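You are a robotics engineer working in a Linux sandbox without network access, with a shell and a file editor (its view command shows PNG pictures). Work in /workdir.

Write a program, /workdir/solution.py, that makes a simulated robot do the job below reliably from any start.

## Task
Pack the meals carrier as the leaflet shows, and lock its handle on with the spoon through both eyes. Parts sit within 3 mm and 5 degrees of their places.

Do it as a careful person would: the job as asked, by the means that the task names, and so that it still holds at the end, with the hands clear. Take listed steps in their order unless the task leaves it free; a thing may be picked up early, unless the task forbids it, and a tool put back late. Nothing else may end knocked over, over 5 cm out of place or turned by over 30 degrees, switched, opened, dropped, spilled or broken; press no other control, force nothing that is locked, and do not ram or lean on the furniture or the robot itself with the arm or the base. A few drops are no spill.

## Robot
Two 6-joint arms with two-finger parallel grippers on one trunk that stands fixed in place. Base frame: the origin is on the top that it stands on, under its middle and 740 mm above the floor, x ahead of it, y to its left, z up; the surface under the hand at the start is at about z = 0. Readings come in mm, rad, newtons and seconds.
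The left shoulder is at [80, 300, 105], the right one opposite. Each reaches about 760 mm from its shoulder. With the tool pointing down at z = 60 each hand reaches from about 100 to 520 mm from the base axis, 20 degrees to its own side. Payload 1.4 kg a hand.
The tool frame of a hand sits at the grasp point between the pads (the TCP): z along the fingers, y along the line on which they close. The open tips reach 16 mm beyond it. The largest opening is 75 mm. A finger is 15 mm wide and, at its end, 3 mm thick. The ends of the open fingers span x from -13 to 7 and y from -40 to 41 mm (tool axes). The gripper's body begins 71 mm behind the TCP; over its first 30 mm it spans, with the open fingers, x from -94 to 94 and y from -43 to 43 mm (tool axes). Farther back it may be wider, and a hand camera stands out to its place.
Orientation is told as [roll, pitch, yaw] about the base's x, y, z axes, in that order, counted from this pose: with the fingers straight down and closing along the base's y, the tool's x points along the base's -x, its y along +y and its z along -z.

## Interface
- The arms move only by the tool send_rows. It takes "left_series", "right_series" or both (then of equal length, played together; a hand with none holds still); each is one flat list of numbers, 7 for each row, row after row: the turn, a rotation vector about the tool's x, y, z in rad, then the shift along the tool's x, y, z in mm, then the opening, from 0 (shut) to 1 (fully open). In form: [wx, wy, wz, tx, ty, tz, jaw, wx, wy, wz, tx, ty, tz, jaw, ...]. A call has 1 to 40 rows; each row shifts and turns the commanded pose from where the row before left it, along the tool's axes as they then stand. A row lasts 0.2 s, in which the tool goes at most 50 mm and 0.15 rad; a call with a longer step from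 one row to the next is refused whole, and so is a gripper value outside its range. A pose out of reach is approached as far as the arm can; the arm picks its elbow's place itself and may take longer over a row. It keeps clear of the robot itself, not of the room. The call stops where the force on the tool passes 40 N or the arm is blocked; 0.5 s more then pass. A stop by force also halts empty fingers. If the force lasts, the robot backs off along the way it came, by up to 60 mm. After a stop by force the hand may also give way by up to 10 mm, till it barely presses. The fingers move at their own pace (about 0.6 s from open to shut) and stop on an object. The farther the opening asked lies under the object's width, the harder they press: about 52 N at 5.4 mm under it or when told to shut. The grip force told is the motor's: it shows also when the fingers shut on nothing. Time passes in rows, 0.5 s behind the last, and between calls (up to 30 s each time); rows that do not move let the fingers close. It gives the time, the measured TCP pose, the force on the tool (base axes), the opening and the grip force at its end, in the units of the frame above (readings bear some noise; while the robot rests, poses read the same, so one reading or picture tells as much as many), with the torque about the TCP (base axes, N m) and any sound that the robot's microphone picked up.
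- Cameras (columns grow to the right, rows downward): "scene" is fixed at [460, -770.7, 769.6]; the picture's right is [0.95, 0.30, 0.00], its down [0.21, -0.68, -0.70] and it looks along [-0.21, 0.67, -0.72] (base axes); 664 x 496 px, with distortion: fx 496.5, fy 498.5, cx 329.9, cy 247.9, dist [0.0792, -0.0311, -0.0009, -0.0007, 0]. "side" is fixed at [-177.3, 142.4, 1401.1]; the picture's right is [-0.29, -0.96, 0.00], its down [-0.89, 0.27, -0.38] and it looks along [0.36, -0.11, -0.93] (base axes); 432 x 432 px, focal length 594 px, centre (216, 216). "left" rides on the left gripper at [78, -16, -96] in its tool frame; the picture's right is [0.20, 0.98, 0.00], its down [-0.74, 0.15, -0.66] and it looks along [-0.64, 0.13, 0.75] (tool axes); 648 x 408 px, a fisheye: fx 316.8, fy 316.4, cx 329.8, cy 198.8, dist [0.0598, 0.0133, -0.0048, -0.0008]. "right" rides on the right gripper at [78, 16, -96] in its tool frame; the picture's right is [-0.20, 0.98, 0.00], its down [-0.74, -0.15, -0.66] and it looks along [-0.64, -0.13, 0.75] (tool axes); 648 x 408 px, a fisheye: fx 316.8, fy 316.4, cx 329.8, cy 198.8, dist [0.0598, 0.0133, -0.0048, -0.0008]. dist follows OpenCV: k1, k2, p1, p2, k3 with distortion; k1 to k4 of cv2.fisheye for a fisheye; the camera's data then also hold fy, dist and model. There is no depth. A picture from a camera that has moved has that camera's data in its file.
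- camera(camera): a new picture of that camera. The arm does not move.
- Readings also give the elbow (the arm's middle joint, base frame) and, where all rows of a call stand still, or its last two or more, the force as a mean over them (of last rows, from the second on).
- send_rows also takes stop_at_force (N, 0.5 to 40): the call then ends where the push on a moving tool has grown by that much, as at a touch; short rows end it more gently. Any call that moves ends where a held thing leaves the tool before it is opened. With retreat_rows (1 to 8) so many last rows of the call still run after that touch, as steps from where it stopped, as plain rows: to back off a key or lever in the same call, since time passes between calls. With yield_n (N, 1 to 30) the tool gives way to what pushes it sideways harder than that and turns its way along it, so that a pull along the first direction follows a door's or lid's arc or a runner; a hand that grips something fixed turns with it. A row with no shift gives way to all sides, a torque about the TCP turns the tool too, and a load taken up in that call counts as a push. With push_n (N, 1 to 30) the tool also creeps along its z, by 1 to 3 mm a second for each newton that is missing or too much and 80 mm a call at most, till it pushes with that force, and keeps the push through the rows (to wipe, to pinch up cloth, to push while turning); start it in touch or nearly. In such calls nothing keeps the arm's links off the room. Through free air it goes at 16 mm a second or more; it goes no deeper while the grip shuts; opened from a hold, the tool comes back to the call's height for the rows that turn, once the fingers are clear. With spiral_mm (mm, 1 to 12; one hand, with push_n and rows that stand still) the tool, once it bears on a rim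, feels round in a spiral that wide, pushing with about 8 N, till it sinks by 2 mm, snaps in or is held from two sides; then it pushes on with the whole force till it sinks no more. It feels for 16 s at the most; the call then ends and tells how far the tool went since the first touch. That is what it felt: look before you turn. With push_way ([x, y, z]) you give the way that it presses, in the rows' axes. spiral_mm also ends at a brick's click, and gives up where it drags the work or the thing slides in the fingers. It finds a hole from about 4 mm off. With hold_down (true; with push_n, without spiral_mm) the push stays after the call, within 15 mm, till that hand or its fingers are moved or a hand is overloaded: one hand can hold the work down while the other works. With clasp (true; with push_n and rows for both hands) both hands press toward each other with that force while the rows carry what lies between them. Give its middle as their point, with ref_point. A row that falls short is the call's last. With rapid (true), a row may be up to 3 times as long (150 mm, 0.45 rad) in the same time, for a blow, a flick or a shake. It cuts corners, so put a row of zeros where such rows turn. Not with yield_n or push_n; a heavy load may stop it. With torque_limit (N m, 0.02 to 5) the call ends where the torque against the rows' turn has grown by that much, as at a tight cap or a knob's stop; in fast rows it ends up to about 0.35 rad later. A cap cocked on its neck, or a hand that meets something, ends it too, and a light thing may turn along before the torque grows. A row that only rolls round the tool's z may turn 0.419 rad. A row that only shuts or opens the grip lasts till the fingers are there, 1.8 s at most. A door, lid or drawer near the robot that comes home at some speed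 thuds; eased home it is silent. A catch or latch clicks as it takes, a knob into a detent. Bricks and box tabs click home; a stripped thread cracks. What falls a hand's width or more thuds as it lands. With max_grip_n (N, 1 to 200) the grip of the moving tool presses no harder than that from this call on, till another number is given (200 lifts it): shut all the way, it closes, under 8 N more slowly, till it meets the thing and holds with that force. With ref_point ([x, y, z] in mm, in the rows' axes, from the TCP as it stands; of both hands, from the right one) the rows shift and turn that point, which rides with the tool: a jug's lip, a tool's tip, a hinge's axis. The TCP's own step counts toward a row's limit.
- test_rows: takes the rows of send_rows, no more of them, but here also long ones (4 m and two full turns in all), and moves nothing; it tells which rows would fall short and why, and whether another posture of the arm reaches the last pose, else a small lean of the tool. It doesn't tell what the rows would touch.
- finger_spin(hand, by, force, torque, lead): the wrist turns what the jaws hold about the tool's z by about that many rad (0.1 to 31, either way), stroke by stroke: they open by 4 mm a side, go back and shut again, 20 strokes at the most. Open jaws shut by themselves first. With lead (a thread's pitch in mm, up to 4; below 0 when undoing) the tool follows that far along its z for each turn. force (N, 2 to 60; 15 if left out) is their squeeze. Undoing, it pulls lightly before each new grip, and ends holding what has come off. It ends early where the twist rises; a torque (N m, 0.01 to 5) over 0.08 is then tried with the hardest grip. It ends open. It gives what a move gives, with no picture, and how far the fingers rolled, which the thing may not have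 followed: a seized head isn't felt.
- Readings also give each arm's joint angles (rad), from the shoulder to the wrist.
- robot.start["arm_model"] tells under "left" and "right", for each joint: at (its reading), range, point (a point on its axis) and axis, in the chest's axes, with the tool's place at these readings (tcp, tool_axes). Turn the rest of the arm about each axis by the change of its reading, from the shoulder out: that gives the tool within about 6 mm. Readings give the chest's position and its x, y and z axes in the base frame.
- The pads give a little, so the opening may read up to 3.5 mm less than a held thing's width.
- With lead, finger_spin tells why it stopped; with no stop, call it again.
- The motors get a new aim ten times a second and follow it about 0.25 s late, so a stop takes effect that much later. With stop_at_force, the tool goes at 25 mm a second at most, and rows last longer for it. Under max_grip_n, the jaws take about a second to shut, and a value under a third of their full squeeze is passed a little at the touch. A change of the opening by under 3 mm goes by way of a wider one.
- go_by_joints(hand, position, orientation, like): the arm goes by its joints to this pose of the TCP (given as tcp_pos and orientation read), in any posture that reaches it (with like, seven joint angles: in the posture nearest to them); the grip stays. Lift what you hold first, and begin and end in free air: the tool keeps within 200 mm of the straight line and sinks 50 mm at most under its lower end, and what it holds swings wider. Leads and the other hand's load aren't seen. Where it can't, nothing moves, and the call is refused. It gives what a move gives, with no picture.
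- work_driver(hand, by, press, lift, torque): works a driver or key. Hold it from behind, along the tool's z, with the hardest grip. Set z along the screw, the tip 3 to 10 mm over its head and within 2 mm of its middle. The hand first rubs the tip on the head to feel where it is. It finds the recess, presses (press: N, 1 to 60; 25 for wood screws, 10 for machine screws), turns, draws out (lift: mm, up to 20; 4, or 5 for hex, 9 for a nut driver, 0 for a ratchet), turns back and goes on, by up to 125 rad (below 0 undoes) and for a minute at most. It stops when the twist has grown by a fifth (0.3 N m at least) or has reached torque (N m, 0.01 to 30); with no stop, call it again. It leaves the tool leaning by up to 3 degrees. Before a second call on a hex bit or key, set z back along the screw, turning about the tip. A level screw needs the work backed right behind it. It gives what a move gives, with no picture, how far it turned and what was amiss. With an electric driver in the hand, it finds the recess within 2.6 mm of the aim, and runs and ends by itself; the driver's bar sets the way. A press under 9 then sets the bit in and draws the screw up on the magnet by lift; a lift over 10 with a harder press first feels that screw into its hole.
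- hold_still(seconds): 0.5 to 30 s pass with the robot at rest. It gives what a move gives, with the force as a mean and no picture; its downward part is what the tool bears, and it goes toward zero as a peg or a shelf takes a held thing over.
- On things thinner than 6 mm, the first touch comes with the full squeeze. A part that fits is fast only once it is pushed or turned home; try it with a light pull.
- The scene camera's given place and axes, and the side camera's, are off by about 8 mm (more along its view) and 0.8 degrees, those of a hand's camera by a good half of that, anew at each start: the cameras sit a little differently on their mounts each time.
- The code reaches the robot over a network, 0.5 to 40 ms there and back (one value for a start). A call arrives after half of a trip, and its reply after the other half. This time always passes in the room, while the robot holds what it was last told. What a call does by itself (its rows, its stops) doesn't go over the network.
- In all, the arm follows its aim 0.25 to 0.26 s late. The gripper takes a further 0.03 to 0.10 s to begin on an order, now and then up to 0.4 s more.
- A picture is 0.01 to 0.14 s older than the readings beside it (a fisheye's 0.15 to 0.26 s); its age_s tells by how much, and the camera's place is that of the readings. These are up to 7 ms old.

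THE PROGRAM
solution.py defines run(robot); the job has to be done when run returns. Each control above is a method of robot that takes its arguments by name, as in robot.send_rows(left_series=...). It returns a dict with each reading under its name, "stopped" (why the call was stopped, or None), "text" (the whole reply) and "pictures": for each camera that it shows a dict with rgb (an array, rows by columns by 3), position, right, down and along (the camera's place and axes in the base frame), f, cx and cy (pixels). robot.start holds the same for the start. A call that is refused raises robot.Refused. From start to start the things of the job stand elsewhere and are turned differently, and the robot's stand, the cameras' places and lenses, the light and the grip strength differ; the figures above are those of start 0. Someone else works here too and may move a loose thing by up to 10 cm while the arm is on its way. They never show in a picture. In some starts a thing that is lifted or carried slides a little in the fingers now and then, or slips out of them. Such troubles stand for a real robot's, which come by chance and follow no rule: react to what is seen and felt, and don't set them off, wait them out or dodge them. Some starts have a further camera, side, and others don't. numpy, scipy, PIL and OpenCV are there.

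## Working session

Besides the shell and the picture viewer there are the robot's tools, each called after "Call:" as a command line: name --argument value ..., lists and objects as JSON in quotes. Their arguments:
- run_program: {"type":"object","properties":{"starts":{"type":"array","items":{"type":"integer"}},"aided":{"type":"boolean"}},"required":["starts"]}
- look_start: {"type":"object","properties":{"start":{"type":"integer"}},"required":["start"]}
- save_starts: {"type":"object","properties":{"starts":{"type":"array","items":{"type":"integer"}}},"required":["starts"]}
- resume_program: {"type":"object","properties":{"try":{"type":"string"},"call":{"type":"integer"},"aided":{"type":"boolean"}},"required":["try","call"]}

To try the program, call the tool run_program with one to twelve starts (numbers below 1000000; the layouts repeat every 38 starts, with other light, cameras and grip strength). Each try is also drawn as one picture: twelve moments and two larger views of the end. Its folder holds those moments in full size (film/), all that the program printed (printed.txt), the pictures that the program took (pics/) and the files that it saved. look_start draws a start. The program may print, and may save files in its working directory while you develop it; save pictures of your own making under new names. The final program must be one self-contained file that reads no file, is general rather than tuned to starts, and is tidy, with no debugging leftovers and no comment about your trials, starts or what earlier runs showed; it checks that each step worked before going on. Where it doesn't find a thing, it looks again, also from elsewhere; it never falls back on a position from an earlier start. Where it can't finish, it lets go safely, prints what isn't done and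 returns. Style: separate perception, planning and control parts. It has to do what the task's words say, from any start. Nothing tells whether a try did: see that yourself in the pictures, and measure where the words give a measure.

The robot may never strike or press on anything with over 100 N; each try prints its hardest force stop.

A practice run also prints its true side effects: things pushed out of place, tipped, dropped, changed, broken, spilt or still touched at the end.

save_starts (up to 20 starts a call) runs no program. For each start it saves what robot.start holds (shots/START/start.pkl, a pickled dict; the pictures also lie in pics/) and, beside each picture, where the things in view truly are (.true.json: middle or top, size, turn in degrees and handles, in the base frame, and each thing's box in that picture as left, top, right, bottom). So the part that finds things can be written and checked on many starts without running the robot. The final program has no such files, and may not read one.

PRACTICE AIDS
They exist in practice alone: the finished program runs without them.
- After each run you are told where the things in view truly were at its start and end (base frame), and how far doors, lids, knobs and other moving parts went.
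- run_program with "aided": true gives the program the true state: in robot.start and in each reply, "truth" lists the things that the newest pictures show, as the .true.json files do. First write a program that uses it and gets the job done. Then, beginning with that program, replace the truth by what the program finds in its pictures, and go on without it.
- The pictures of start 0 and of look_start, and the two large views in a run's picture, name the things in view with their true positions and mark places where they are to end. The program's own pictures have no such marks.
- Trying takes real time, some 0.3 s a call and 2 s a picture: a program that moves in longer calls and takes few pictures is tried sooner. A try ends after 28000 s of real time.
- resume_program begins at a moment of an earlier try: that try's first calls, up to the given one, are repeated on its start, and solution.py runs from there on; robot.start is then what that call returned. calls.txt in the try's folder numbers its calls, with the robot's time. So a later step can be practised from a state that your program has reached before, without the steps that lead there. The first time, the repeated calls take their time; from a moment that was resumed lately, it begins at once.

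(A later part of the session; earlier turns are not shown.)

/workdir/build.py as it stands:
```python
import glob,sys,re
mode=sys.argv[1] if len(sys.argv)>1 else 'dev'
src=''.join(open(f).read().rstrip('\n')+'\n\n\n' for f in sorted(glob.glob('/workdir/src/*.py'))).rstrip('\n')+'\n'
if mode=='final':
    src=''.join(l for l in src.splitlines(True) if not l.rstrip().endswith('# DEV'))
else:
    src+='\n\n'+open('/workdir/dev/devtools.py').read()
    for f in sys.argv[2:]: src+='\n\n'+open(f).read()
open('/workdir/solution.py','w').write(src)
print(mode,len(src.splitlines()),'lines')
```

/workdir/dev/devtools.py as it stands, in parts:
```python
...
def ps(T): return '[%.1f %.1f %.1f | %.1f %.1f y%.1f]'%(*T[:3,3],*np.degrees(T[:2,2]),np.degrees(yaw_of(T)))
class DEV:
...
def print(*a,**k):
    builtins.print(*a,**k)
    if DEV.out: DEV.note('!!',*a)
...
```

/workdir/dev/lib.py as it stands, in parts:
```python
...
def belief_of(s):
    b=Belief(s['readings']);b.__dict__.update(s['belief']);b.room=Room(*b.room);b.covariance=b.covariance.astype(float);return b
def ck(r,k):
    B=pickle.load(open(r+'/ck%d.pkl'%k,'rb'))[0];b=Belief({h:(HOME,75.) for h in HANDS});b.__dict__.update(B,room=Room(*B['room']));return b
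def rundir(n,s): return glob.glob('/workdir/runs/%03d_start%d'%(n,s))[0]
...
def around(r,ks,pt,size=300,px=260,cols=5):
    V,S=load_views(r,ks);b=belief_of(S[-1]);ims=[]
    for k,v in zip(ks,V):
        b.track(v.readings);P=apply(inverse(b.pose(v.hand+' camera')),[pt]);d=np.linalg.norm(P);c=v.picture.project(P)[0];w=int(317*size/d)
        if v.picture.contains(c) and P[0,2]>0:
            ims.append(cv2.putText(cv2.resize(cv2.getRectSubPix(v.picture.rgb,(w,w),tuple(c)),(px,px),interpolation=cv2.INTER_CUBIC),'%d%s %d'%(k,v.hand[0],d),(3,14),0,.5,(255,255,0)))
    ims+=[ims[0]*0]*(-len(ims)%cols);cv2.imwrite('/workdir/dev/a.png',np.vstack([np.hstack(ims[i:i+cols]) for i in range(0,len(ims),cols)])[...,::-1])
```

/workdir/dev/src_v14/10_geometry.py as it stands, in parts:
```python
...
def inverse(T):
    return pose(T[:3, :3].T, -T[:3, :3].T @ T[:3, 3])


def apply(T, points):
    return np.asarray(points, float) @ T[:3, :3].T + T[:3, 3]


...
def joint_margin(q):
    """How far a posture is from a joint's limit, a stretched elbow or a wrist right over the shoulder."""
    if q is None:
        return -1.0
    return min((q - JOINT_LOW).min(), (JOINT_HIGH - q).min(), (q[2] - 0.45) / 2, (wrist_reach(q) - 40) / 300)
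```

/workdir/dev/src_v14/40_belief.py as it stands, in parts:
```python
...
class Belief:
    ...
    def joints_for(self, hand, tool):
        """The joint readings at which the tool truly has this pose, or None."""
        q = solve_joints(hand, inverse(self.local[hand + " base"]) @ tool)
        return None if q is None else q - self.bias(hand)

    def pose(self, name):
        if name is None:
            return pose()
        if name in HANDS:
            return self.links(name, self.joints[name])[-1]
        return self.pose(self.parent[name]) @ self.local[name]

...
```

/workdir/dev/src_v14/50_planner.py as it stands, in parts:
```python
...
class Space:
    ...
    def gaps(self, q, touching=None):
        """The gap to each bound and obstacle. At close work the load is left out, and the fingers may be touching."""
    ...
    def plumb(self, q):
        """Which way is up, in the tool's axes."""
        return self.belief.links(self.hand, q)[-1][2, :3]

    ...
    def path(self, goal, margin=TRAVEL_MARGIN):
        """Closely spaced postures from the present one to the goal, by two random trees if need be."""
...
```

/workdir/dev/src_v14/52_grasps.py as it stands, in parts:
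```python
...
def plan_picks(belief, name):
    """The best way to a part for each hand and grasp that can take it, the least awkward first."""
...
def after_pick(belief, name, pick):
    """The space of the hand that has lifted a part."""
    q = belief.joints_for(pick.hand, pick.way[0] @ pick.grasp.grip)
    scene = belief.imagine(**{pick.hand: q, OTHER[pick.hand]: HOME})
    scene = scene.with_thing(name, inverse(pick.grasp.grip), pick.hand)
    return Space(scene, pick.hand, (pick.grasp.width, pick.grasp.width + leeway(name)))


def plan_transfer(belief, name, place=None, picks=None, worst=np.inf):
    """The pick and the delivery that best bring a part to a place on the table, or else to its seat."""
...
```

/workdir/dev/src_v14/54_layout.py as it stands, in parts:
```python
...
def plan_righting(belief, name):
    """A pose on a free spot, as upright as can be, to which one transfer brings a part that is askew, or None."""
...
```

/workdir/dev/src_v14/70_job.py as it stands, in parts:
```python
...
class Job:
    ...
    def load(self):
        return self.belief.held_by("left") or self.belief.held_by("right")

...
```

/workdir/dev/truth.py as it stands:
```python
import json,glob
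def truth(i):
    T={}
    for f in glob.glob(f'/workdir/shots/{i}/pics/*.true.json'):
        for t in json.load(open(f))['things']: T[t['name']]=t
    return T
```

Call:
run_program --starts '[231,232,233,234,235,236,237,238,239,240,241,242]' --aided true

```text
start 231: the program ran to its end; ended at 1082 s after 825 calls; force stops 0; side effects: none; picture: runs/035_start231/film.png
truly, at the start (base frame, mm): carrier frame middle [270.0, -27.0, 110.0], turned -178.0 degrees; boiled rice tin middle [195.0, 126.0, 24.0], turned 44.0 degrees; dal tin middle [293.0, -238.0, 24.0], turned 141.0 degrees; chicken curry tin middle [306.0, 336.0, 24.0], turned -160.0 degrees; empty tin middle [274.0, -451.0, 24.0], turned 27.0 degrees; pickle cup middle [422.0, 75.0, 14.0], turned 61.0 degrees; carrier lid middle [569.0, 246.0, 12.0], turned -53.0 degrees; carrier handle middle [326.0, 129.0, 30.0], turned -93.0 degrees; locking spoon middle [455.0, -272.0, 24.0], turned -98.0 degrees; spoon rest middle [455.0, -271.0, 12.0], turned -98.0 degrees; leaflet middle [630.0, -95.0, 133.0], turned -99.0 degrees
truly, at the end (base frame, mm): carrier frame middle [421.0, -61.0, 110.0], turned -140.0 degrees; boiled rice tin middle [421.0, -61.0, 29.0], turned -7.0 degrees; dal tin middle [421.0, -61.0, 71.0], turned 170.0 degrees; chicken curry tin middle [421.0, -61.0, 113.0], turned -152.0 degrees; empty tin middle [420.0, -61.0, 155.0], turned 97.0 degrees; pickle cup middle [421.0, -60.0, 149.0], turned 81.0 degrees; carrier lid middle [420.0, -61.0, 185.0], turned -108.0 degrees; carrier handle middle [421.0, -59.0, 227.0], turned -140.0 degrees; locking spoon middle [407.0, -72.0, 201.0], turned -140.0 degrees; spoon rest middle [455.0, -271.0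, 12.0], turned -98.0 degrees; leaflet middle [630.0, -95.0, 133.0], turned -99.0 degrees
DROP frame t=127 row 7/12 [432. -72.  95.]
Setback: dropped
Setback: the empty tin does not sit right
REPLY t=643.5 None {'heard': 'thud'}
DROP lid t=643 row 8/22 [499. 141. 282.]
Setback: dropped
REPLY t=829.2 None {'heard': 'thud'}
DROP spoon t=829 row 14/22 [ 261. -163.  185.]
Setback: dropped
The carrier is packed and locked.
END t=1082 real 2103 cpu 256 pics 209 calls 825

start 232: the program ran to its end; ended at 918 s after 687 calls; force stops 0; side effects: none; picture: runs/035_start232/film.png
truly, at the start (base frame, mm): carrier frame middle [209.0, 116.0, 110.0], turned 106.0 degrees; boiled rice tin middle [345.0, 310.0, 24.0], turned 58.0 degrees; dal tin middle [180.0, -63.0, 24.0], turned -83.0 degrees; chicken curry tin middle [258.0, 516.0, 24.0], turned 35.0 degrees; empty tin middle [250.0, -232.0, 24.0], turned -94.0 degrees; pickle cup middle [381.0, -313.0, 14.0], turned -89.0 degrees; carrier lid middle [560.0, 346.0, 12.0], turned 125.0 degrees; carrier handle middle [425.0, 115.0, 30.0], turned 135.0 degrees; locking spoon middle [436.0, -107.0, 24.0], turned -127.0 degrees; spoon rest middle [437.0, -105.0, 12.0], turned -127.0 degrees; leaflet middle [642.0, 5.0, 133.0], turned -88.0 degrees; dough roll middle [170.0, -640.0, 37.0], turned -90.0 degrees; steel saucer middle [170.0, -640.0, 6.0], turned -90.0 degrees
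truly, at the end (base frame, mm): carrier frame middle [227.0, 127.0, 110.0], turned 74.0 degrees; boiled rice tin middle [226.0, 127.0, 29.0], turned -48.0 degrees; dal tin middle [226.0, 127.0, 71.0], turned -69.0 degrees; chicken curry tin middle [226.0, 127.0, 113.0], turned -101.0 degrees; empty tin middle [226.0, 128.0, 155.0], turned -49.0 degrees; pickle cup middle [226.0, 128.0, 149.0], turned -15.0 degrees; carrier lid middle [227.0, 128.0, 185.0], turned 128.0 degrees; carrier handle middle [227.0, 126.0, 227.0], turned 74.0 degrees; locking spoon middle [222.0, 108.0, 201.0], turned -107.0 degrees; spoon rest middle [437.0, -105.0, 12.0], turned -127.0 degrees
DROP frame t=137 row 6/11 [248. 141. 101.]
Setback: dropped
REPLY t=554.9 None {'heard': 'thud'}
DROP lid t=554 row 7/26 [430. 176. 207.]
Setback: dropped
REPLY t=720.6 None {'heard': 'thud'}
DROP spoon t=720 row 5/19 [ 271. -117.  135.]
Setback: dropped
The carrier is packed and locked.
END t=918 real 1703 cpu 175 pics 164 calls 687

start 233: the program ran to its end; ended at 1766 s after 1060 calls; force stops 0; side effects: none; picture: runs/035_start233/film.png
truly, at the start (base frame, mm): carrier frame middle [282.0, -6.0, 110.0], turned 107.0 degrees; boiled rice tin middle [294.0, 200.0, 24.0], turned 59.0 degrees; dal tin middle [133.0, -82.0, 24.0], turned 180.0 degrees; chicken curry tin middle [341.0, 361.0, 24.0], turned 152.0 degrees; empty tin middle [207.0, -445.0, 24.0], turned 157.0 degrees; pickle cup middle [328.0, -189.0, 14.0], turned 90.0 degrees; carrier lid middle [544.0, 354.0, 12.0], turned 41.0 degrees; carrier handle middle [431.0, 129.0, 30.0], turned -94.0 degrees; locking spoon middle [381.0, -324.0, 24.0], turned -122.0 degrees; spoon rest middle [382.0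, -323.0, 12.0], turned -122.0 degrees; leaflet middle [635.0, -11.0, 133.0], turned -96.0 degrees
truly, at the end (base frame, mm): carrier frame middle [332.0, 52.0, 110.0], turned 58.0 degrees; boiled rice tin middle [332.0, 51.0, 29.0], turned 16.0 degrees; dal tin middle [332.0, 51.0, 71.0], turned 149.0 degrees; chicken curry tin middle [332.0, 52.0, 113.0], turned 61.0 degrees; empty tin middle [331.0, 51.0, 155.0], turned -118.0 degrees; pickle cup middle [331.0, 52.0, 150.0], turned 128.0 degrees; carrier lid middle [551.0, 153.0, 18.0], turned -107.0 degrees; carrier handle middle [432.0, 134.0, 30.0], turned -90.0 degrees; locking spoon middle [381.0, -324.0, 24.0], turned -122.0 degrees; spoon rest middle [382.0, -323.0, 12.0], turned -122.0 degrees
REPLY t=424.5 None {'heard': 'thud'}
DROP empty tin t=424 row 5/15 [ 299. -328.  138.]
Setback: dropped
REPLY t=588.0 None {'heard': 'thud'}
DROP lid t=588 row 15/20 [332.  48. 239.]
Setback: dropped
Setback: the fingers did not close on the lid
Setback: the fingers did not close on the lid
Setback: the fingers did not close on the lid
Setback: the fingers did not close on the lid
Setback: the fingers did not close on the lid
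Setback: no hand can stand the lid up
Setback: no hand can stand the lid up
Setback: the fingers did not close on the lid
Setback: the fingers did not close on the lid
Setback: the fingers did not close on the lid
Setback: the fingers did not close on the lid
Setback: the fingers did not close on the lid
Setback: the fingers did not close on the lid
Setback: the fingers did not close on the lid
Setback: the fingers did not close on the lid
Not packed: lid, handle, spoon
END t=1766 real 2931 cpu 473 pics 296 calls 1060

start 234: the program ran to its end; ended at 892 s after 706 calls; force stops 0; side effects: carrier top was dropped, not set down; carrier handle was dropped, not set down; carrier lid was dropped, not set down; picture: runs/035_start234/film.png
truly, at the start (base frame, mm): carrier frame middle [281.0, 85.0, 110.0], turned -106.0 degrees; boiled rice tin middle [250.0, 287.0, 24.0], turned 31.0 degrees; dal tin middle [309.0, -114.0, 24.0], turned -84.0 degrees; chicken curry tin middle [313.0, 464.0, 24.0], turned -58.0 degrees; empty tin middle [164.0, -129.0, 24.0], turned -86.0 degrees; pickle cup middle [558.0, -233.0, 14.0], turned 118.0 degrees; carrier lid middle [530.0, 460.0, 12.0], turned 93.0 degrees; carrier handle middle [443.0, 48.0, 30.0], turned -90.0 degrees; locking spoon middle [443.0, -221.0, 24.0], turned -86.0 degrees; spoon rest middle [443.0, -219.0, 12.0], turned -86.0 degrees; leaflet middle [649.0, 143.0, 133.0], turned -95.0 degrees; dough roll middle [170.0, -640.0, 37.0], turned -90.0 degrees; steel saucer middle [170.0, -640.0, 6.0], turned -90.0 degrees
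truly, at the end (base frame, mm): carrier frame middle [281.0, 85.0, 110.0], turned -106.0 degrees; boiled rice tin middle [283.0, 85.0, 29.0], turned -43.0 degrees; dal tin middle [281.0, 84.0, 71.0], turned -41.0 degrees; chicken curry tin middle [283.0, 84.0, 113.0], turned -153.0 degrees; empty tin middle [283.0, 85.0, 155.0], turned -121.0 degrees; pickle cup middle [283.0, 85.0, 149.0], turned 133.0 degrees; carrier lid middle [283.0, 85.0, 185.0], turned 48.0 degrees; carrier handle middle [282.0, 85.0, 227.0], turned -106.0 degrees; locking spoon middle [275.0, 66.0, 201.0], turned -106.0 degrees; spoon rest middle [443.0, -219.0, 12.0], turned -86.0 degrees; leaflet middle [650.0, 143.0, 133.0], turned -95.0 degrees
REPLY t=360.6 None {'heard': 'thud'}
DROP empty tin t=360 row 5/15 [161.  21. 202.]
Setback: dropped
REPLY t=534.0 None {'heard': 'thud'}
DROP lid t=534 row 9/23 [470. 209. 234.]
Setback: dropped
REPLY t=646.4 None {'heard': 'thud'}
DROP handle t=646 row 11/17 [292.  86. 241.]
Setback: dropped
Setback: the handle is not in the frame
The carrier is packed and locked.
END t=892 real 1811 cpu 174 pics 173 calls 706

start 235: the program ran to its end; ended at 1163 s after 819 calls; force stops 0; side effects: none; picture: runs/035_start235/film.png
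truly, at the start (base frame, mm): carrier frame middle [172.0, -141.0, 110.0], turned 85.0 degrees; boiled rice tin middle [161.0, 18.0, 24.0], turned -161.0 degrees; dal tin middle [307.0, -302.0, 24.0], turned 16.0 degrees; chicken curry tin middle [176.0, 197.0, 24.0], turned -22.0 degrees; empty tin middle [251.0, -529.0, 24.0], turned 93.0 degrees; pickle cup middle [505.0, -379.0, 14.0], turned 63.0 degrees; carrier lid middle [366.0, 224.0, 12.0], turned 111.0 degrees; carrier handle middle [428.0, -43.0, 30.0], turned 153.0 degrees; locking spoon middle [423.0, -408.0, 24.0], turned -101.0 degrees; spoon rest middle [423.0, -406.0, 12.0], turned -101.0 degrees; leaflet middle [652.0, -89.0, 133.0], turned -92.0 degrees
truly, at the end (base frame, mm): carrier frame middle [300.0, 79.0, 110.0], turned 63.0 degrees; boiled rice tin middle [299.0, 80.0, 29.0], turned -126.0 degrees; dal tin middle [300.0, 80.0, 71.0], turned 89.0 degrees; chicken curry tin middle [300.0, 80.0, 113.0], turned -52.0 degrees; empty tin middle [300.0, 80.0, 155.0], turned -175.0 degrees; pickle cup middle [300.0, 80.0, 149.0], turned 126.0 degrees; carrier lid middle [300.0, 79.0, 185.0], turned 64.0 degrees; carrier handle middle [300.0, 78.0, 227.0], turned -117.0 degrees; locking spoon middle [292.0, 62.0, 201.0], turned -117.0 degrees; spoon rest middle [423.0, -406.0, 12.0], turned -101.0 degrees
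DROP frame t=150 row 6/14 [286.  38. 100.]
Setback: dropped
Setback: the curry tin does not show where it should be
REPLY t=795.5 None {'heard': 'thud'}
DROP lid t=795 row 8/22 [435. 252. 238.]
Setback: dropped
REPLY t=968.1 None {'heard': 'thud'}
DROP spoon t=968 row 11/27 [ 334. -229.  102.]
Setback: dropped
The carrier is packed and locked.
END t=1163 real 2230 cpu 287 pics 204 calls 819

start 236: the program ran to its end; ended at 995 s after 792 calls; force stops 0; side effects: none; picture: runs/035_start236/film.png
truly, at the start (base frame, mm): carrier frame middle [233.0, -101.0, 110.0], turned 34.0 degrees; boiled rice tin middle [304.0, 51.0, 24.0], turned 178.0 degrees; dal tin middle [245.0, -307.0, 24.0], turned -167.0 degrees; chicken curry tin middle [162.0, 96.0, 24.0], turned 155.0 degrees; empty tin middle [274.0, -493.0, 24.0], turned 16.0 degrees; pickle cup middle [403.0, -72.0, 14.0], turned -41.0 degrees; carrier lid middle [420.0, 239.0, 12.0], turned -30.0 degrees; carrier handle middle [428.0, 69.0, 30.0], turned -95.0 degrees; locking spoon middle [404.0, -346.0, 24.0], turned -102.0 degrees; spoon rest middle [404.0, -344.0, 12.0], turned -102.0 degrees; leaflet middle [603.0, -195.0, 133.0], turned -86.0 degrees
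truly, at the end (base frame, mm): carrier frame middle [280.0, 208.0, 110.0], turned 57.0 degrees; boiled rice tin middle [281.0, 208.0, 29.0], turned -93.0 degrees; dal tin middle [281.0, 208.0, 71.0], turned -119.0 degrees; chicken curry tin middle [280.0, 208.0, 113.0], turned 171.0 degrees; empty tin middle [280.0, 208.0, 155.0], turned 29.0 degrees; pickle cup middle [281.0, 208.0, 149.0], turned -64.0 degrees; carrier lid middle [280.0, 208.0, 185.0], turned 35.0 degrees; carrier handle middle [281.0, 208.0, 227.0], turned -123.0 degrees; locking spoon middle [270.0, 191.0, 201.0], turned -123.0 degrees; spoon rest middle [404.0, -344.0, 12.0], turned -102.0 degrees; leaflet middle [605.0, -195.0, 133.0], turned -86.0 degrees
REPLY t=397.9 None {'heard': 'thud'}
DROP empty tin t=397 row 17/36 [ 499. -136.  184.]
Setback: dropped
REPLY t=451.3 stopped in row 13 (right hand): the held thing left the tool; the commanded pose is now the measured one {'stopped in row 13 (right hand)': 'the held thing left the tool; the commanded pose is now the measured one'}
Setback: the right arm stopped: stopped in row 13 (right hand): the held thing left the tool; the commanded pose is now the measured one
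Setback: the cup has moved
REPLY t=654.9 None {'heard': 'thud'}
DROP lid t=654 row 4/16 [415. 235. 237.]
Setback: dropped
REPLY t=768.3 stopped in row 8 (left hand): the held thing left the tool; the commanded pose is now the measured one {'heard': 'thud', 'stopped in row 8 (left hand)': 'the held thing left the tool; the commanded pose is now the measured one'}
Setback: the left arm stopped: stopped in row 8 (left hand): the held thing left the tool; the commanded pose is now the measured one
The carrier is packed and locked.
END t=995 real 1980 cpu 217 pics 199 calls 792

start 237: the program ran to its end; ended at 1056 s after 855 calls; force stops 0; side effects: none; picture: runs/035_start237/film.png
truly, at the start (base frame, mm): carrier frame middle [284.0, 179.0, 110.0], turned -2.0 degrees; boiled rice tin middle [203.0, 340.0, 24.0], turned -107.0 degrees; dal tin middle [205.0, 20.0, 24.0], turned -166.0 degrees; chicken curry tin middle [242.0, 501.0, 24.0], turned -169.0 degrees; empty tin middle [173.0, -139.0, 24.0], turned 115.0 degrees; pickle cup middle [395.0, 34.0, 14.0], turned 179.0 degrees; carrier lid middle [433.0, 579.0, 12.0], turned 61.0 degrees; carrier handle middle [379.0, 364.0, 30.0], turned -79.0 degrees; locking spoon middle [418.0, -119.0, 24.0], turned -112.0 degrees; spoon rest middle [419.0, -117.0, 12.0], turned -112.0 degrees; leaflet middle [611.0, 150.0, 133.0], turned -94.0 degrees; dough roll middle [170.0, -540.0, 37.0], turned -90.0 degrees; steel saucer middle [170.0, -540.0, 6.0], turned -90.0 degrees
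truly, at the end (base frame, mm): carrier frame middle [342.0, 170.0, 110.0], turned 51.0 degrees; boiled rice tin middle [343.0, 169.0, 29.0], turned -56.0 degrees; dal tin middle [344.0, 168.0, 71.0], turned -106.0 degrees; chicken curry tin middle [343.0, 169.0, 113.0], turned 139.0 degrees; empty tin middle [344.0, 170.0, 155.0], turned -175.0 degrees; pickle cup middle [344.0, 169.0, 149.0], turned 140.0 degrees; carrier lid middle [343.0, 170.0, 185.0], turned -21.0 degrees; carrier handle middle [343.0, 170.0, 227.0], turned -129.0 degrees; locking spoon middle [332.0, 154.0, 201.0], turned -129.0 degrees; spoon rest middle [419.0, -117.0, 12.0], turned -112.0 degrees; dough roll middle [170.0, -540.0, 37.0], turned -90.0 degrees; leaflet middle [611.0, 150.0, 133.0], turned -94.0 degrees; steel saucer middle [170.0, -540.0, 6.0], turned -90.0 degrees
REPLY t=390.0 stopped in row 11 (left hand): the held thing left the tool; the commanded pose is now the measured one {'stopped in row 11 (left hand)': 'the held thing left the tool; the commanded pose is now the measured one'}
Setback: the left arm stopped: stopped in row 11 (left hand): the held thing left the tool; the commanded pose is now the measured one
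REPLY t=625.5 None {'heard': 'thud'}
DROP lid t=625 row 12/27 [488. 367. 228.]
Setback: dropped
REPLY t=733.1 None {'heard': 'thud'}
DROP handle t=733 row 17/28 [361. 282. 235.]
Setback: dropped
REPLY t=834.7 None {'heard': 'thud'}
DROP spoon t=834 row 14/22 [256.  13. 191.]
Setback: dropped
The carrier is packed and locked.
END t=1056 real 2008 cpu 212 pics 214 calls 855

start 238: the program ran to its end; ended at 1088 s after 861 calls; force stops 0; side effects: none; picture: runs/035_start238/film.png
truly, at the start (base frame, mm): carrier frame middle [384.0, -160.0, 110.0], turned 22.0 degrees; boiled rice tin middle [163.0, 65.0, 24.0], turned 61.0 degrees; dal tin middle [214.0, -354.0, 24.0], turned 124.0 degrees; chicken curry tin middle [193.0, 271.0, 24.0], turned 136.0 degrees; empty tin middle [357.0, -551.0, 24.0], turned -6.0 degrees; pickle cup middle [250.0, -91.0, 14.0], turned 34.0 degrees; carrier lid middle [433.0, 187.0, 12.0], turned 37.0 degrees; carrier handle middle [443.0, 12.0, 30.0], turned -91.0 degrees; locking spoon middle [348.0, -355.0, 24.0], turned -87.0 degrees; spoon rest middle [348.0, -353.0, 12.0], turned -87.0 degrees; leaflet middle [608.0, -124.0, 133.0], turned -90.0 degrees
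truly, at the end (base frame, mm): carrier frame middle [299.0, 120.0, 110.0], turned 66.0 degrees; boiled rice tin middle [299.0, 121.0, 29.0], turned -13.0 degrees; dal tin middle [300.0, 120.0, 71.0], turned -151.0 degrees; chicken curry tin middle [300.0, 121.0, 113.0], turned 155.0 degrees; empty tin middle [300.0, 120.0, 155.0], turned 123.0 degrees; pickle cup middle [300.0, 120.0, 149.0], turned 70.0 degrees; carrier lid middle [301.0, 120.0, 185.0], turned 77.0 degrees; carrier handle middle [300.0, 119.0, 227.0], turned -114.0 degrees; locking spoon middle [290.0, 102.0, 201.0], turned -114.0 degrees; spoon rest middle [348.0, -353.0, 12.0], turned -87.0 degrees; leaflet middle [608.0, -124.0, 133.0], turned -90.0 degrees
DROP empty tin t=431 row 2/36 [ 417. -461.  110.]
Setback: dropped
REPLY t=603.7 None {'heard': 'thud'}
DROP lid t=603 row 11/19 [347. 117. 264.]
Setback: dropped
Setback: the lid does not show where it should be
REPLY t=793.8 None {'heard': 'thud'}
DROP handle t=793 row 7/22 [419. 192. 240.]
Setback: dropped
The carrier is packed and locked.
END t=1088 real 2173 cpu 243 pics 208 calls 861

start 239: the program ran to its end; ended at 1036 s after 806 calls; force stops 0; side effects: none; picture: runs/035_start239/film.png
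truly, at the start (base frame, mm): carrier frame middle [184.0, -12.0, 110.0], turned -139.0 degrees; boiled rice tin middle [160.0, 158.0, 24.0], turned -24.0 degrees; dal tin middle [354.0, -59.0, 24.0], turned -173.0 degrees; chicken curry tin middle [280.0, 339.0, 24.0], turned 107.0 degrees; empty tin middle [329.0, -329.0, 24.0], turned 107.0 degrees; pickle cup middle [304.0, 151.0, 14.0], turned -19.0 degrees; carrier lid middle [429.0, 385.0, 12.0], turned 15.0 degrees; carrier handle middle [450.0, 135.0, 30.0], turned -103.0 degrees; locking spoon middle [492.0, -263.0, 24.0], turned -85.0 degrees; spoon rest middle [492.0, -261.0, 12.0], turned -85.0 degrees; leaflet middle [652.0, 31.0, 133.0], turned -86.0 degrees
truly, at the end (base frame, mm): carrier frame middle [390.0, 79.0, 110.0], turned -111.0 degrees; boiled rice tin middle [392.0, 79.0, 29.0], turned -87.0 degrees; dal tin middle [391.0, 78.0, 71.0], turned 171.0 degrees; chicken curry tin middle [391.0, 78.0, 113.0], turned 4.0 degrees; empty tin middle [391.0, 78.0, 155.0], turned 133.0 degrees; pickle cup middle [391.0, 78.0, 149.0], turned -11.0 degrees; carrier lid middle [391.0, 78.0, 185.0], turned 2.0 degrees; carrier handle middle [391.0, 79.0, 227.0], turned -111.0 degrees; locking spoon middle [383.0, 61.0, 201.0], turned -111.0 degrees; spoon rest middle [492.0, -261.0, 12.0], turned -85.0 degrees
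DROP handle t=132 row 11/24 [322. 431. 101.]
Setback: dropped
REPLY t=367.1 stopped in row 2 (right hand): the held thing left the tool; the commanded pose is now the measured one {'stopped in row 2 (right hand)': 'the held thing left the tool; the commanded pose is now the measured one'}
Setback: the right arm stopped: stopped in row 2 (right hand): the held thing left the tool; the commanded pose is now the measured one
REPLY t=545.7 None {'heard': 'thud'}
DROP empty tin t=545 row 9/22 [294. -41. 124.]
Setback: dropped
REPLY t=739.1 None {'heard': 'thud'}
DROP lid t=739 row 8/19 [423. 190. 242.]
Setback: dropped
Setback: the handle has moved
The carrier is packed and locked.
END t=1036 real 2078 cpu 254 pics 205 calls 806

start 240: the program ran to its end; ended at 1883 s after 1175 calls; force stops 0; side effects: none; picture: runs/035_start240/film.png
truly, at the start (base frame, mm): carrier frame middle [271.0, -154.0, 110.0], turned 160.0 degrees; boiled rice tin middle [133.0, 44.0, 24.0], turned 95.0 degrees; dal tin middle [198.0, -382.0, 24.0], turned -167.0 degrees; chicken curry tin middle [167.0, 187.0, 24.0], turned -18.0 degrees; empty tin middle [287.0, -558.0, 24.0], turned -174.0 degrees; pickle cup middle [310.0, -304.0, 14.0], turned 64.0 degrees; carrier lid middle [463.0, 223.0, 12.0], turned 86.0 degrees; carrier handle middle [351.0, 70.0, 30.0], turned 42.0 degrees; locking spoon middle [409.0, -387.0, 24.0], turned -81.0 degrees; spoon rest middle [409.0, -385.0, 12.0], turned -81.0 degrees; leaflet middle [617.0, -194.0, 133.0], turned -95.0 degrees
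truly, at the end (base frame, mm): carrier frame middle [381.0, 19.0, 110.0], turned -115.0 degrees; boiled rice tin middle [381.0, 20.0, 29.0], turned -31.0 degrees; dal tin middle [380.0, 19.0, 71.0], turned -32.0 degrees; chicken curry tin middle [380.0, 19.0, 113.0], turned -93.0 degrees; empty tin middle [379.0, 20.0, 155.0], turned -51.0 degrees; pickle cup middle [379.0, 20.0, 150.0], turned 136.0 degrees; carrier lid middle [574.0, 118.0, 12.0], turned 76.0 degrees; carrier handle middle [299.0, 294.0, 30.0], turned 72.0 degrees; locking spoon middle [409.0, -387.0, 24.0], turned -81.0 degrees; spoon rest middle [409.0, -385.0, 12.0], turned -81.0 degrees; leaflet middle [622.0, -196.0, 133.0], turned -97.0 degrees
DROP frame t=186 row 13/21 [334.  32.  91.]
Setback: dropped
REPLY t=595.9 stopped in row 14 (right hand): the held thing left the tool; the commanded pose is now the measured one {'stopped in row 14 (right hand)': 'the held thing left the tool; the commanded pose is now the measured one'}
Setback: the right arm stopped: stopped in row 14 (right hand): the held thing left the tool; the commanded pose is now the measured one
DROP lid t=786 row 12/17 [383.  18. 240.]
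Setback: dropped
Setback: the fingers did not close on the lid
Setback: the fingers did not close on the lid
Setback: the fingers did not close on the lid
Setback: no hand can stand the lid up
Setback: the fingers did not close on the lid
Setback: the fingers did not close on the lid
Setback: the fingers did not close on the lid
Setback: the fingers did not close on the lid
Setback: the fingers did not close on the lid
Setback: the fingers did not close on the lid
Setback: the fingers did not close on the lid
Setback: the fingers did not close on the lid
Setback: the fingers did not close on the lid
Setback: the fingers did not close on the lid
Setback: the fingers did not close on the lid
Not packed: lid, handle, spoon
END t=1883 real 3082 cpu 513 pics 320 calls 1175

start 241: the program ran to its end; ended at 2345 s after 1554 calls; force stops 0; side effects: none; picture: runs/035_start241/film.png
truly, at the start (base frame, mm): carrier frame middle [437.0, -89.0, 110.0], turned 92.0 degrees; boiled rice tin middle [248.0, 134.0, 24.0], turned 114.0 degrees; dal tin middle [236.0, -51.0, 24.0], turned 153.0 degrees; chicken curry tin middle [240.0, 329.0, 24.0], turned 153.0 degrees; empty tin middle [321.0, -436.0, 24.0], turned -139.0 degrees; pickle cup middle [180.0, -187.0, 14.0], turned 125.0 degrees; carrier lid middle [420.0, 305.0, 12.0], turned -145.0 degrees; carrier handle middle [444.0, 126.0, 30.0], turned -97.0 degrees; locking spoon middle [459.0, -302.0, 24.0], turned -87.0 degrees; spoon rest middle [459.0, -300.0, 12.0], turned -87.0 degrees; leaflet middle [647.0, -90.0, 133.0], turned -96.0 degrees
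truly, at the end (base frame, mm): carrier frame middle [362.0, -11.0, 110.0], turned 49.0 degrees; boiled rice tin middle [362.0, -11.0, 29.0], turned 155.0 degrees; dal tin middle [362.0, -11.0, 71.0], turned 152.0 degrees; chicken curry tin middle [361.0, -10.0, 113.0], turned 44.0 degrees; empty tin middle [362.0, -10.0, 155.0], turned -81.0 degrees; pickle cup middle [363.0, -12.0, 149.0], turned -176.0 degrees; carrier lid middle [363.0, -11.0, 185.0], turned 154.0 degrees; carrier handle middle [439.0, 200.0, 25.0], turned -25.0 degrees; locking spoon middle [459.0, -302.0, 24.0], turned -87.0 degrees; spoon rest middle [459.0, -300.0, 12.0], turned -87.0 degrees
Setback: the curry tin does not show where it should be
REPLY t=566.5 None {'heard': 'thud'}
DROP lid t=566 row 8/21 [406. 164. 262.]
Setback: dropped
REPLY t=683.9 None {'heard': 'thud'}
DROP handle t=683 row 8/19 [423.  42. 251.]
Setback: dropped
Setback: the handle has yet to be seen upright
Setback: the handle has yet to be seen upright
Setback: the handle has yet to be seen upright
Setback: the handle has yet to be seen upright
Setback: the handle has yet to be seen upright
Setback: the handle has yet to be seen upright
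Setback: the handle has yet to be seen upright
Setback: the handle has yet to be seen upright
Setback: the handle has yet to be seen upright
Setback: the handle has yet to be seen upright
Setback: the handle has yet to be seen upright
Setback: the handle has yet to be seen upright
Setback: the handle has yet to be seen upright
Setback: the handle has yet to be seen upright
Setback: the handle has yet to be seen upright
Not packed: handle, spoon
END t=2345 real 3786 cpu 621 pics 370 calls 1554

start 242: the program ran to its end; ended at 1494 s after 480 calls; force stops 0; side effects: none; picture: runs/035_start242/film.png
truly, at the start (base frame, mm): carrier frame middle [234.0, -7.0, 110.0], turned 157.0 degrees; boiled rice tin middle [229.0, 199.0, 24.0], turned -87.0 degrees; dal tin middle [214.0, -203.0, 24.0], turned -121.0 degrees; chicken curry tin middle [187.0, 340.0, 24.0], turned -70.0 degrees; empty tin middle [339.0, -428.0, 24.0], turned -38.0 degrees; pickle cup middle [402.0, 40.0, 14.0], turned -30.0 degrees; carrier lid middle [336.0, 348.0, 12.0], turned -7.0 degrees; carrier handle middle [370.0, 171.0, 30.0], turned -104.0 degrees; locking spoon middle [450.0, -272.0, 24.0], turned -90.0 degrees; spoon rest middle [450.0, -270.0, 12.0], turned -90.0 degrees; leaflet middle [614.0, -49.0, 133.0], turned -81.0 degrees
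truly, at the end (base frame, mm): carrier frame middle [344.0, 42.0, 110.0], turned -111.0 degrees; boiled rice tin middle [300.0, 142.0, 25.0], turned -50.0 degrees; dal tin middle [214.0, -203.0, 24.0], turned -121.0 degrees; chicken curry tin middle [187.0, 340.0, 24.0], turned -70.0 degrees; empty tin middle [339.0, -428.0, 24.0], turned -38.0 degrees; pickle cup middle [422.0, 44.0, 14.0], turned -40.0 degrees; carrier lid middle [336.0, 348.0, 12.0], turned -7.0 degrees; carrier handle middle [373.0, 174.0, 30.0], turned -107.0 degrees; locking spoon middle [450.0, -272.0, 24.0], turned -90.0 degrees; spoon rest middle [450.0, -270.0, 12.0], turned -90.0 degrees
REPLY t=208.4 stopped in row 10 (right hand): the held thing left the tool; the commanded pose is now the measured one {'stopped in row 10 (right hand)': 'the held thing left the tool; the commanded pose is now the measured one'}
Setback: the right arm stopped: stopped in row 10 (right hand): the held thing left the tool; the commanded pose is now the measured one
Setback: no hand can bring the rice tin to its place
Setback: no hand can bring the rice tin to its place
Setback: no hand can bring the rice tin to its place
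Setback: no hand can bring the rice tin to its place
Setback: not found on the table: rice tin
Setback: no hand can bring the rice tin to its place
Setback: no hand can bring the rice tin to its place
Setback: no hand can bring the rice tin to its place
Setback: no hand can bring the rice tin to its place
Setback: no hand can bring the rice tin to its place
Setback: no hand can bring the rice tin to its place
Setback: no hand can bring the rice tin to its place
Setback: no hand can bring the rice tin to its place
Setback: no hand can bring the rice tin to its place
Setback: the rice tin does not show where it should be
Not packed: rice tin, dal tin, curry tin, empty tin, cup, lid, handle, spoon
END t=1494 real 2809 cpu 846 pics 206 calls 480
```

```bash
cd /workdir && python build.py final
```

```text
final 2640 lines
```

```bash
cd /workdir && export OMP_NUM_THREADS=1 OPENBLAS_NUM_THREADS=1; for s in 242 233 240 241; do echo "-- $s"; grep 'TRUE\|ERRAND\|grip' runs/035_start$s/trace.txt | awk -v s=$s '(s==242&&$1>100)||(s==233&&$1>580)||(s==240&&$1>780)||(s==241&&$1>680)' | sed 's/\.0//g; s/  */ /g' | cut -c1-150 | head -10; done; cat > dev/t.py <<'E'
exec(open('/workdir/dev/lib.py').read())
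DEV.quiet=True
rows=[]
for s,pt,t0 in ((242,(330,110,25),210),(233,None,600),(240,None,800),(241,None,700)):
    r=rundir(35,s);n=len(glob.glob(r+'/s*.pkl'));S=[pickle.load(open(r+'/s%03d.pkl'%k,'rb')) for k in range(n)]
    ks=[k for k in range(n) if t0<S[k]['t']<t0+(400 if s==242 else 110)]
    pt=pt or S[ks[len(ks)//2]]['truth']['carrier handle' if s==241 else 'carrier lid']['centre']
    def d(k):
        b=belief_of(S[k]);P=apply(inverse(b.pose(S[k]['hand']+' camera')),pt);return np.linalg.norm(P)+1000*(P[2]<0.8*np.linalg.norm(P))+1000*(np.linalg.norm(P)<150)
    around(r,sorted(sorted(ks,key=d)[:4]),pt,260,250,4);rows.append(cv2.imread('/workdir/dev/a.png'))
cv2.imwrite('/workdir/dev/a.png',np.vstack(rows))
E
python dev/t.py
```

```text
-- 242
 130 left grip 2.7
 168 ERRAND rice tin seat
 199 right grip 4.2
 322 TRUE [(' rice tin', [299, 121, 29], 7)] ASKEW [('rice tin', '[297.4 116.9 4.1 | 1.6 7 y69.2]', 7)]
 322 ERRAND rice tin [345 -70.9 0 | 0 0 y69.2]
 393 TRUE [(' rice tin', [299, 121, 29], 7)] ASKEW [('rice tin', '[297.3 117 5.6 | 1.6 6.4 y173.9]', 6)]
 393 ERRAND rice tin [345 -70.9 0 | 0 0 y173.9]
 466 TRUE [(' rice tin', [299, 121, 29], 7)] ASKEW [('rice tin', '[298.2 116.3 5.3 | 1.4 6.6 y123.5]', 6)]
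 466 ERRAND rice tin [345 -70.9 0 | 0 0 y123.5]
 538 TRUE [(' rice tin', [299, 121, 29], 7)] ASKEW [('rice tin', '[297.8 116.2 5.1 | 1.3 6.8 y-38.8]', 6)]
-- 233
 605 ERRAND lid seat
 619 right grip 0
 666 TRUE [('rrier lid', [527, 114, 18], 156)] ASKEW [('lid', '[526 113.8 18.1 | -23.2 2.6 y-66.8]', 24)]
 666 ERRAND lid [405 308.9 0 | 0 0 y-66.8]
 696 left grip 0
 750 TRUE [('rrier lid', [530, 117, 18], 155)] ASKEW [('lid', '[529.9 117.2 18.4 | -24.1 2.8 y-131.5]', 24)]
 750 ERRAND lid [465 293.9 0 | 0 0 y-131.5]
 778 left grip 0
 824 TRUE [('rrier lid', [532, 116, 18], 155)] ASKEW [('lid', '[530.9 117.9 17.2 | -24.2 1.9 y-128.6]', 25)]
 824 ERRAND lid [405 308.9 0 | 0 0 y-128.6]
-- 240
 806 ERRAND lid seat
 819 right grip 0
 866 TRUE [('rrier lid', [510, 101, 12], 180)] ASKEW [('lid', '[510.4 101.9 10.1 | -0.5 -0.8 y102.2]', 0)]
 866 ERRAND lid [480 264.1 0 | 0 0 y102.2]
 897 left grip 0
 940 TRUE [('rrier lid', [511, 98, 12], 180)] ASKEW [('lid', '[511.3 99.8 9.8 | -0.4 -0.7 y-107.6]', 0)]
 940 ERRAND lid [495 264.1 0 | 0 0 y-107.6]
 968 left grip 0
1015 TRUE [('rrier lid', [519, 102, 12], 180)] ASKEW [('lid', '[766.9 100.5 12.4 | 28.3 0.1 y-129.7]', 29)]
1071 TRUE [('rrier lid', [519, 102, 12], 180)] ASKEW [('lid', '[518.9 102.9 11.4 | -0 -0.3 y58.9]', 0)]
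-- 241
 738 TRUE [('er handle', [552, 64, 34], 116)] ASKEW [('handle', '[533.4 87 46.4 | 34.5 -38.4 y-123.2]', 115)]
 738 ERRAND handle [436.6 251 68.1 | 55 -3.1 y176.8]
 767 left grip 31.3
 839 TRUE [('er handle', [463, 137, 25], 140)] ASKEW [('handle', '[449 151.9 47.1 | 25.4 -26.3 y132.3]', 140)]
 839 ERRAND handle [377.1 320 70 | 53 21.7 y22.3]
 870 left grip 31.3
 934 TRUE [('er handle', [473, 139, 25], 140)] ASKEW [('handle', '[453.2 148.9 47 | 32.7 -16.9 y-29.5]', 140)]
 934 ERRAND handle [346.2 312.6 70 | 56.5 -9.5 y-9.5]
 968 left grip 31.3
1037 TRUE [('er handle', [483, 149, 25], 140)] ASKEW [('handle', '[460.5 145.5 47.1 | 36 6.8 y-170.2]', 140)]
```

View /workdir/dev/a.png

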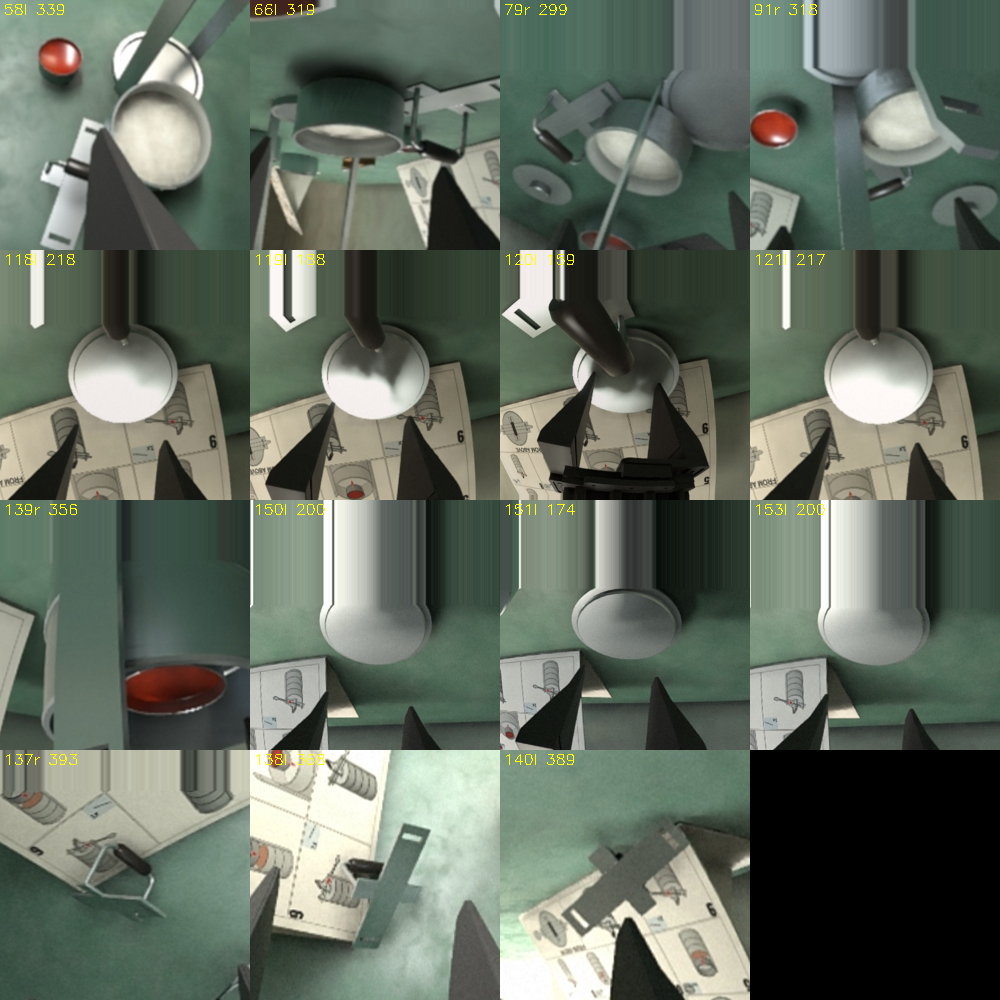

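```bash
cd /workdir && export OMP_NUM_THREADS=1 OPENBLAS_NUM_THREADS=1; dev/tr 35 242 195 340 0 | cut -c1-130 | grep -v FOUND; dev/tr 35 242 1300 1500 0 | cut -c1-130 | grep -v FOUND | tail -12; cat > dev/t.py <<'E'
exec(open('/workdir/dev/lib.py').read())
DEV.quiet=True
r=rundir(35,242);n='rice tin'
b=ck(r,3);b.parent[n]=None;print(ps(b.pose(n)),b.askew,b.tried)
spot=plan_righting(b,n);print(ps(spot))
picks=plan_picks(b,n);print([(p.hand[0],round(float(p.cost),1)) for p in picks][:20])
pick,delivery,c=plan_transfer(b,n,spot,picks);print(pick.hand,c)
s=after_pick(b,n,pick);q0=s.belief.joints[pick.hand];q1=b.joints_for(pick.hand,delivery[0]@pick.grasp.grip)
N=['h','r','l','far']+[o[0] for o in s.obstacles]+['other','self']
for q in (q0,q1): print(q,round(joint_margin(q),2),s.plumb(q),{k:int(v) for k,v in zip(N,s.gaps(q)) if v<30})
print(ps(pick.way[0]))
t=time.time()
try: print(len(s.path(q1)))
except NoPath as e: print(e,time.time()-t)
E
python dev/t.py
```

```text
 196 gate [-1.8 -0.1 1.5] 4
 199 right grip 4.2
 205 cost 0.2
 208 !! REPLY t=208.4 stopped in row 10 (right hand): the held thing left the tool; the commanded pose is now the measur
 208 !! Setback: the right arm stopped: stopped in row 10 (right hand): the held thing left the tool; the commanded pose
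 208 == ck2 call 108
 322 TRUE [(' rice tin', [299.0, 121.0, 29.0], 7)] ASKEW [('rice tin', '[297.4 116.9 4.1 | 1.6 7.0 y69.2]', 7)]
 322 ERRAND rice tin [345.0 -70.9 0.0 | 0.0 0.0 y69.2]
 322 !! Setback: no hand can bring the rice tin to its place
 322 == ck3 call 157
1374 TRUE [(' rice tin', [299.0, 121.0, 29.0], 7)] ASKEW [('rice tin', '[296.7 116.0 5.1 | 1.3 6.7 y-92.6]', 6)]
1374 ERRAND rice tin [345.0 -70.9 0.0 | 0.0 0.0 y-92.6]
1374 !! Setback: no hand can bring the rice tin to its place
1374 == ck16 call 444
1442 TRUE [(' rice tin', [299.0, 121.0, 29.0], 7)] ASKEW [('rice tin', '[298.4 115.8 5.7 | 1.5 6.5 y-117.7]', 6)]
1442 ERRAND rice tin [345.0 -70.9 0.0 | 0.0 0.0 y-117.7]
1483 !! Setback: the rice tin does not show where it should be
1494 !! Not packed: rice tin, dal tin, curry tin, empty tin, cup, lid, handle, spoon
1494 !! END t=1494 real 2809 cpu 846 pics 206 calls 480
[297.4 116.9 4.1 | 1.6 7.0 y69.2] ['rice tin'] [('right', array([1.44, 0.6 , 1.48, 0.67, 2.45, 1.1 ])), ('right', array([ 0.82,  0.26,  2.04,  0.08,  1.01, -0.57]))]
[345.0 -70.9 0.0 | 0.0 0.0 y69.2]
[('l', 0.3), ('l', 0.4), ('l', 0.5), ('l', 0.9), ('l', 0.9), ('l', 1.2), ('l', 1.3), ('l', 1.4), ('l', 1.5), ('l', 1.5), ('l', 1.5), ('r', 1.6), ('r', 1.6), ('l', 1.6), ('l', 1.7), ('l', 1.8), ('r', 1.9), ('r', 2.0), ('l', 2.4), ('l', 2.8)]
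left 0.322024981836722
[ 0.38 -0.25  2.06  0.98  1.51  0.43] 0.56 [-0.32 -0.12 -0.94] {'h': 26, 'frame': 10, 'handle': 23}
[ 0.78  0.6   1.04  1.14  1.45 -0.06] 0.29 [-0.34  0.   -0.94] {'h': 27}
[287.1 126.5 80.8 | 1.6 7.0 y-0.8]
no free path for the left arm 4.2850236892700195
```

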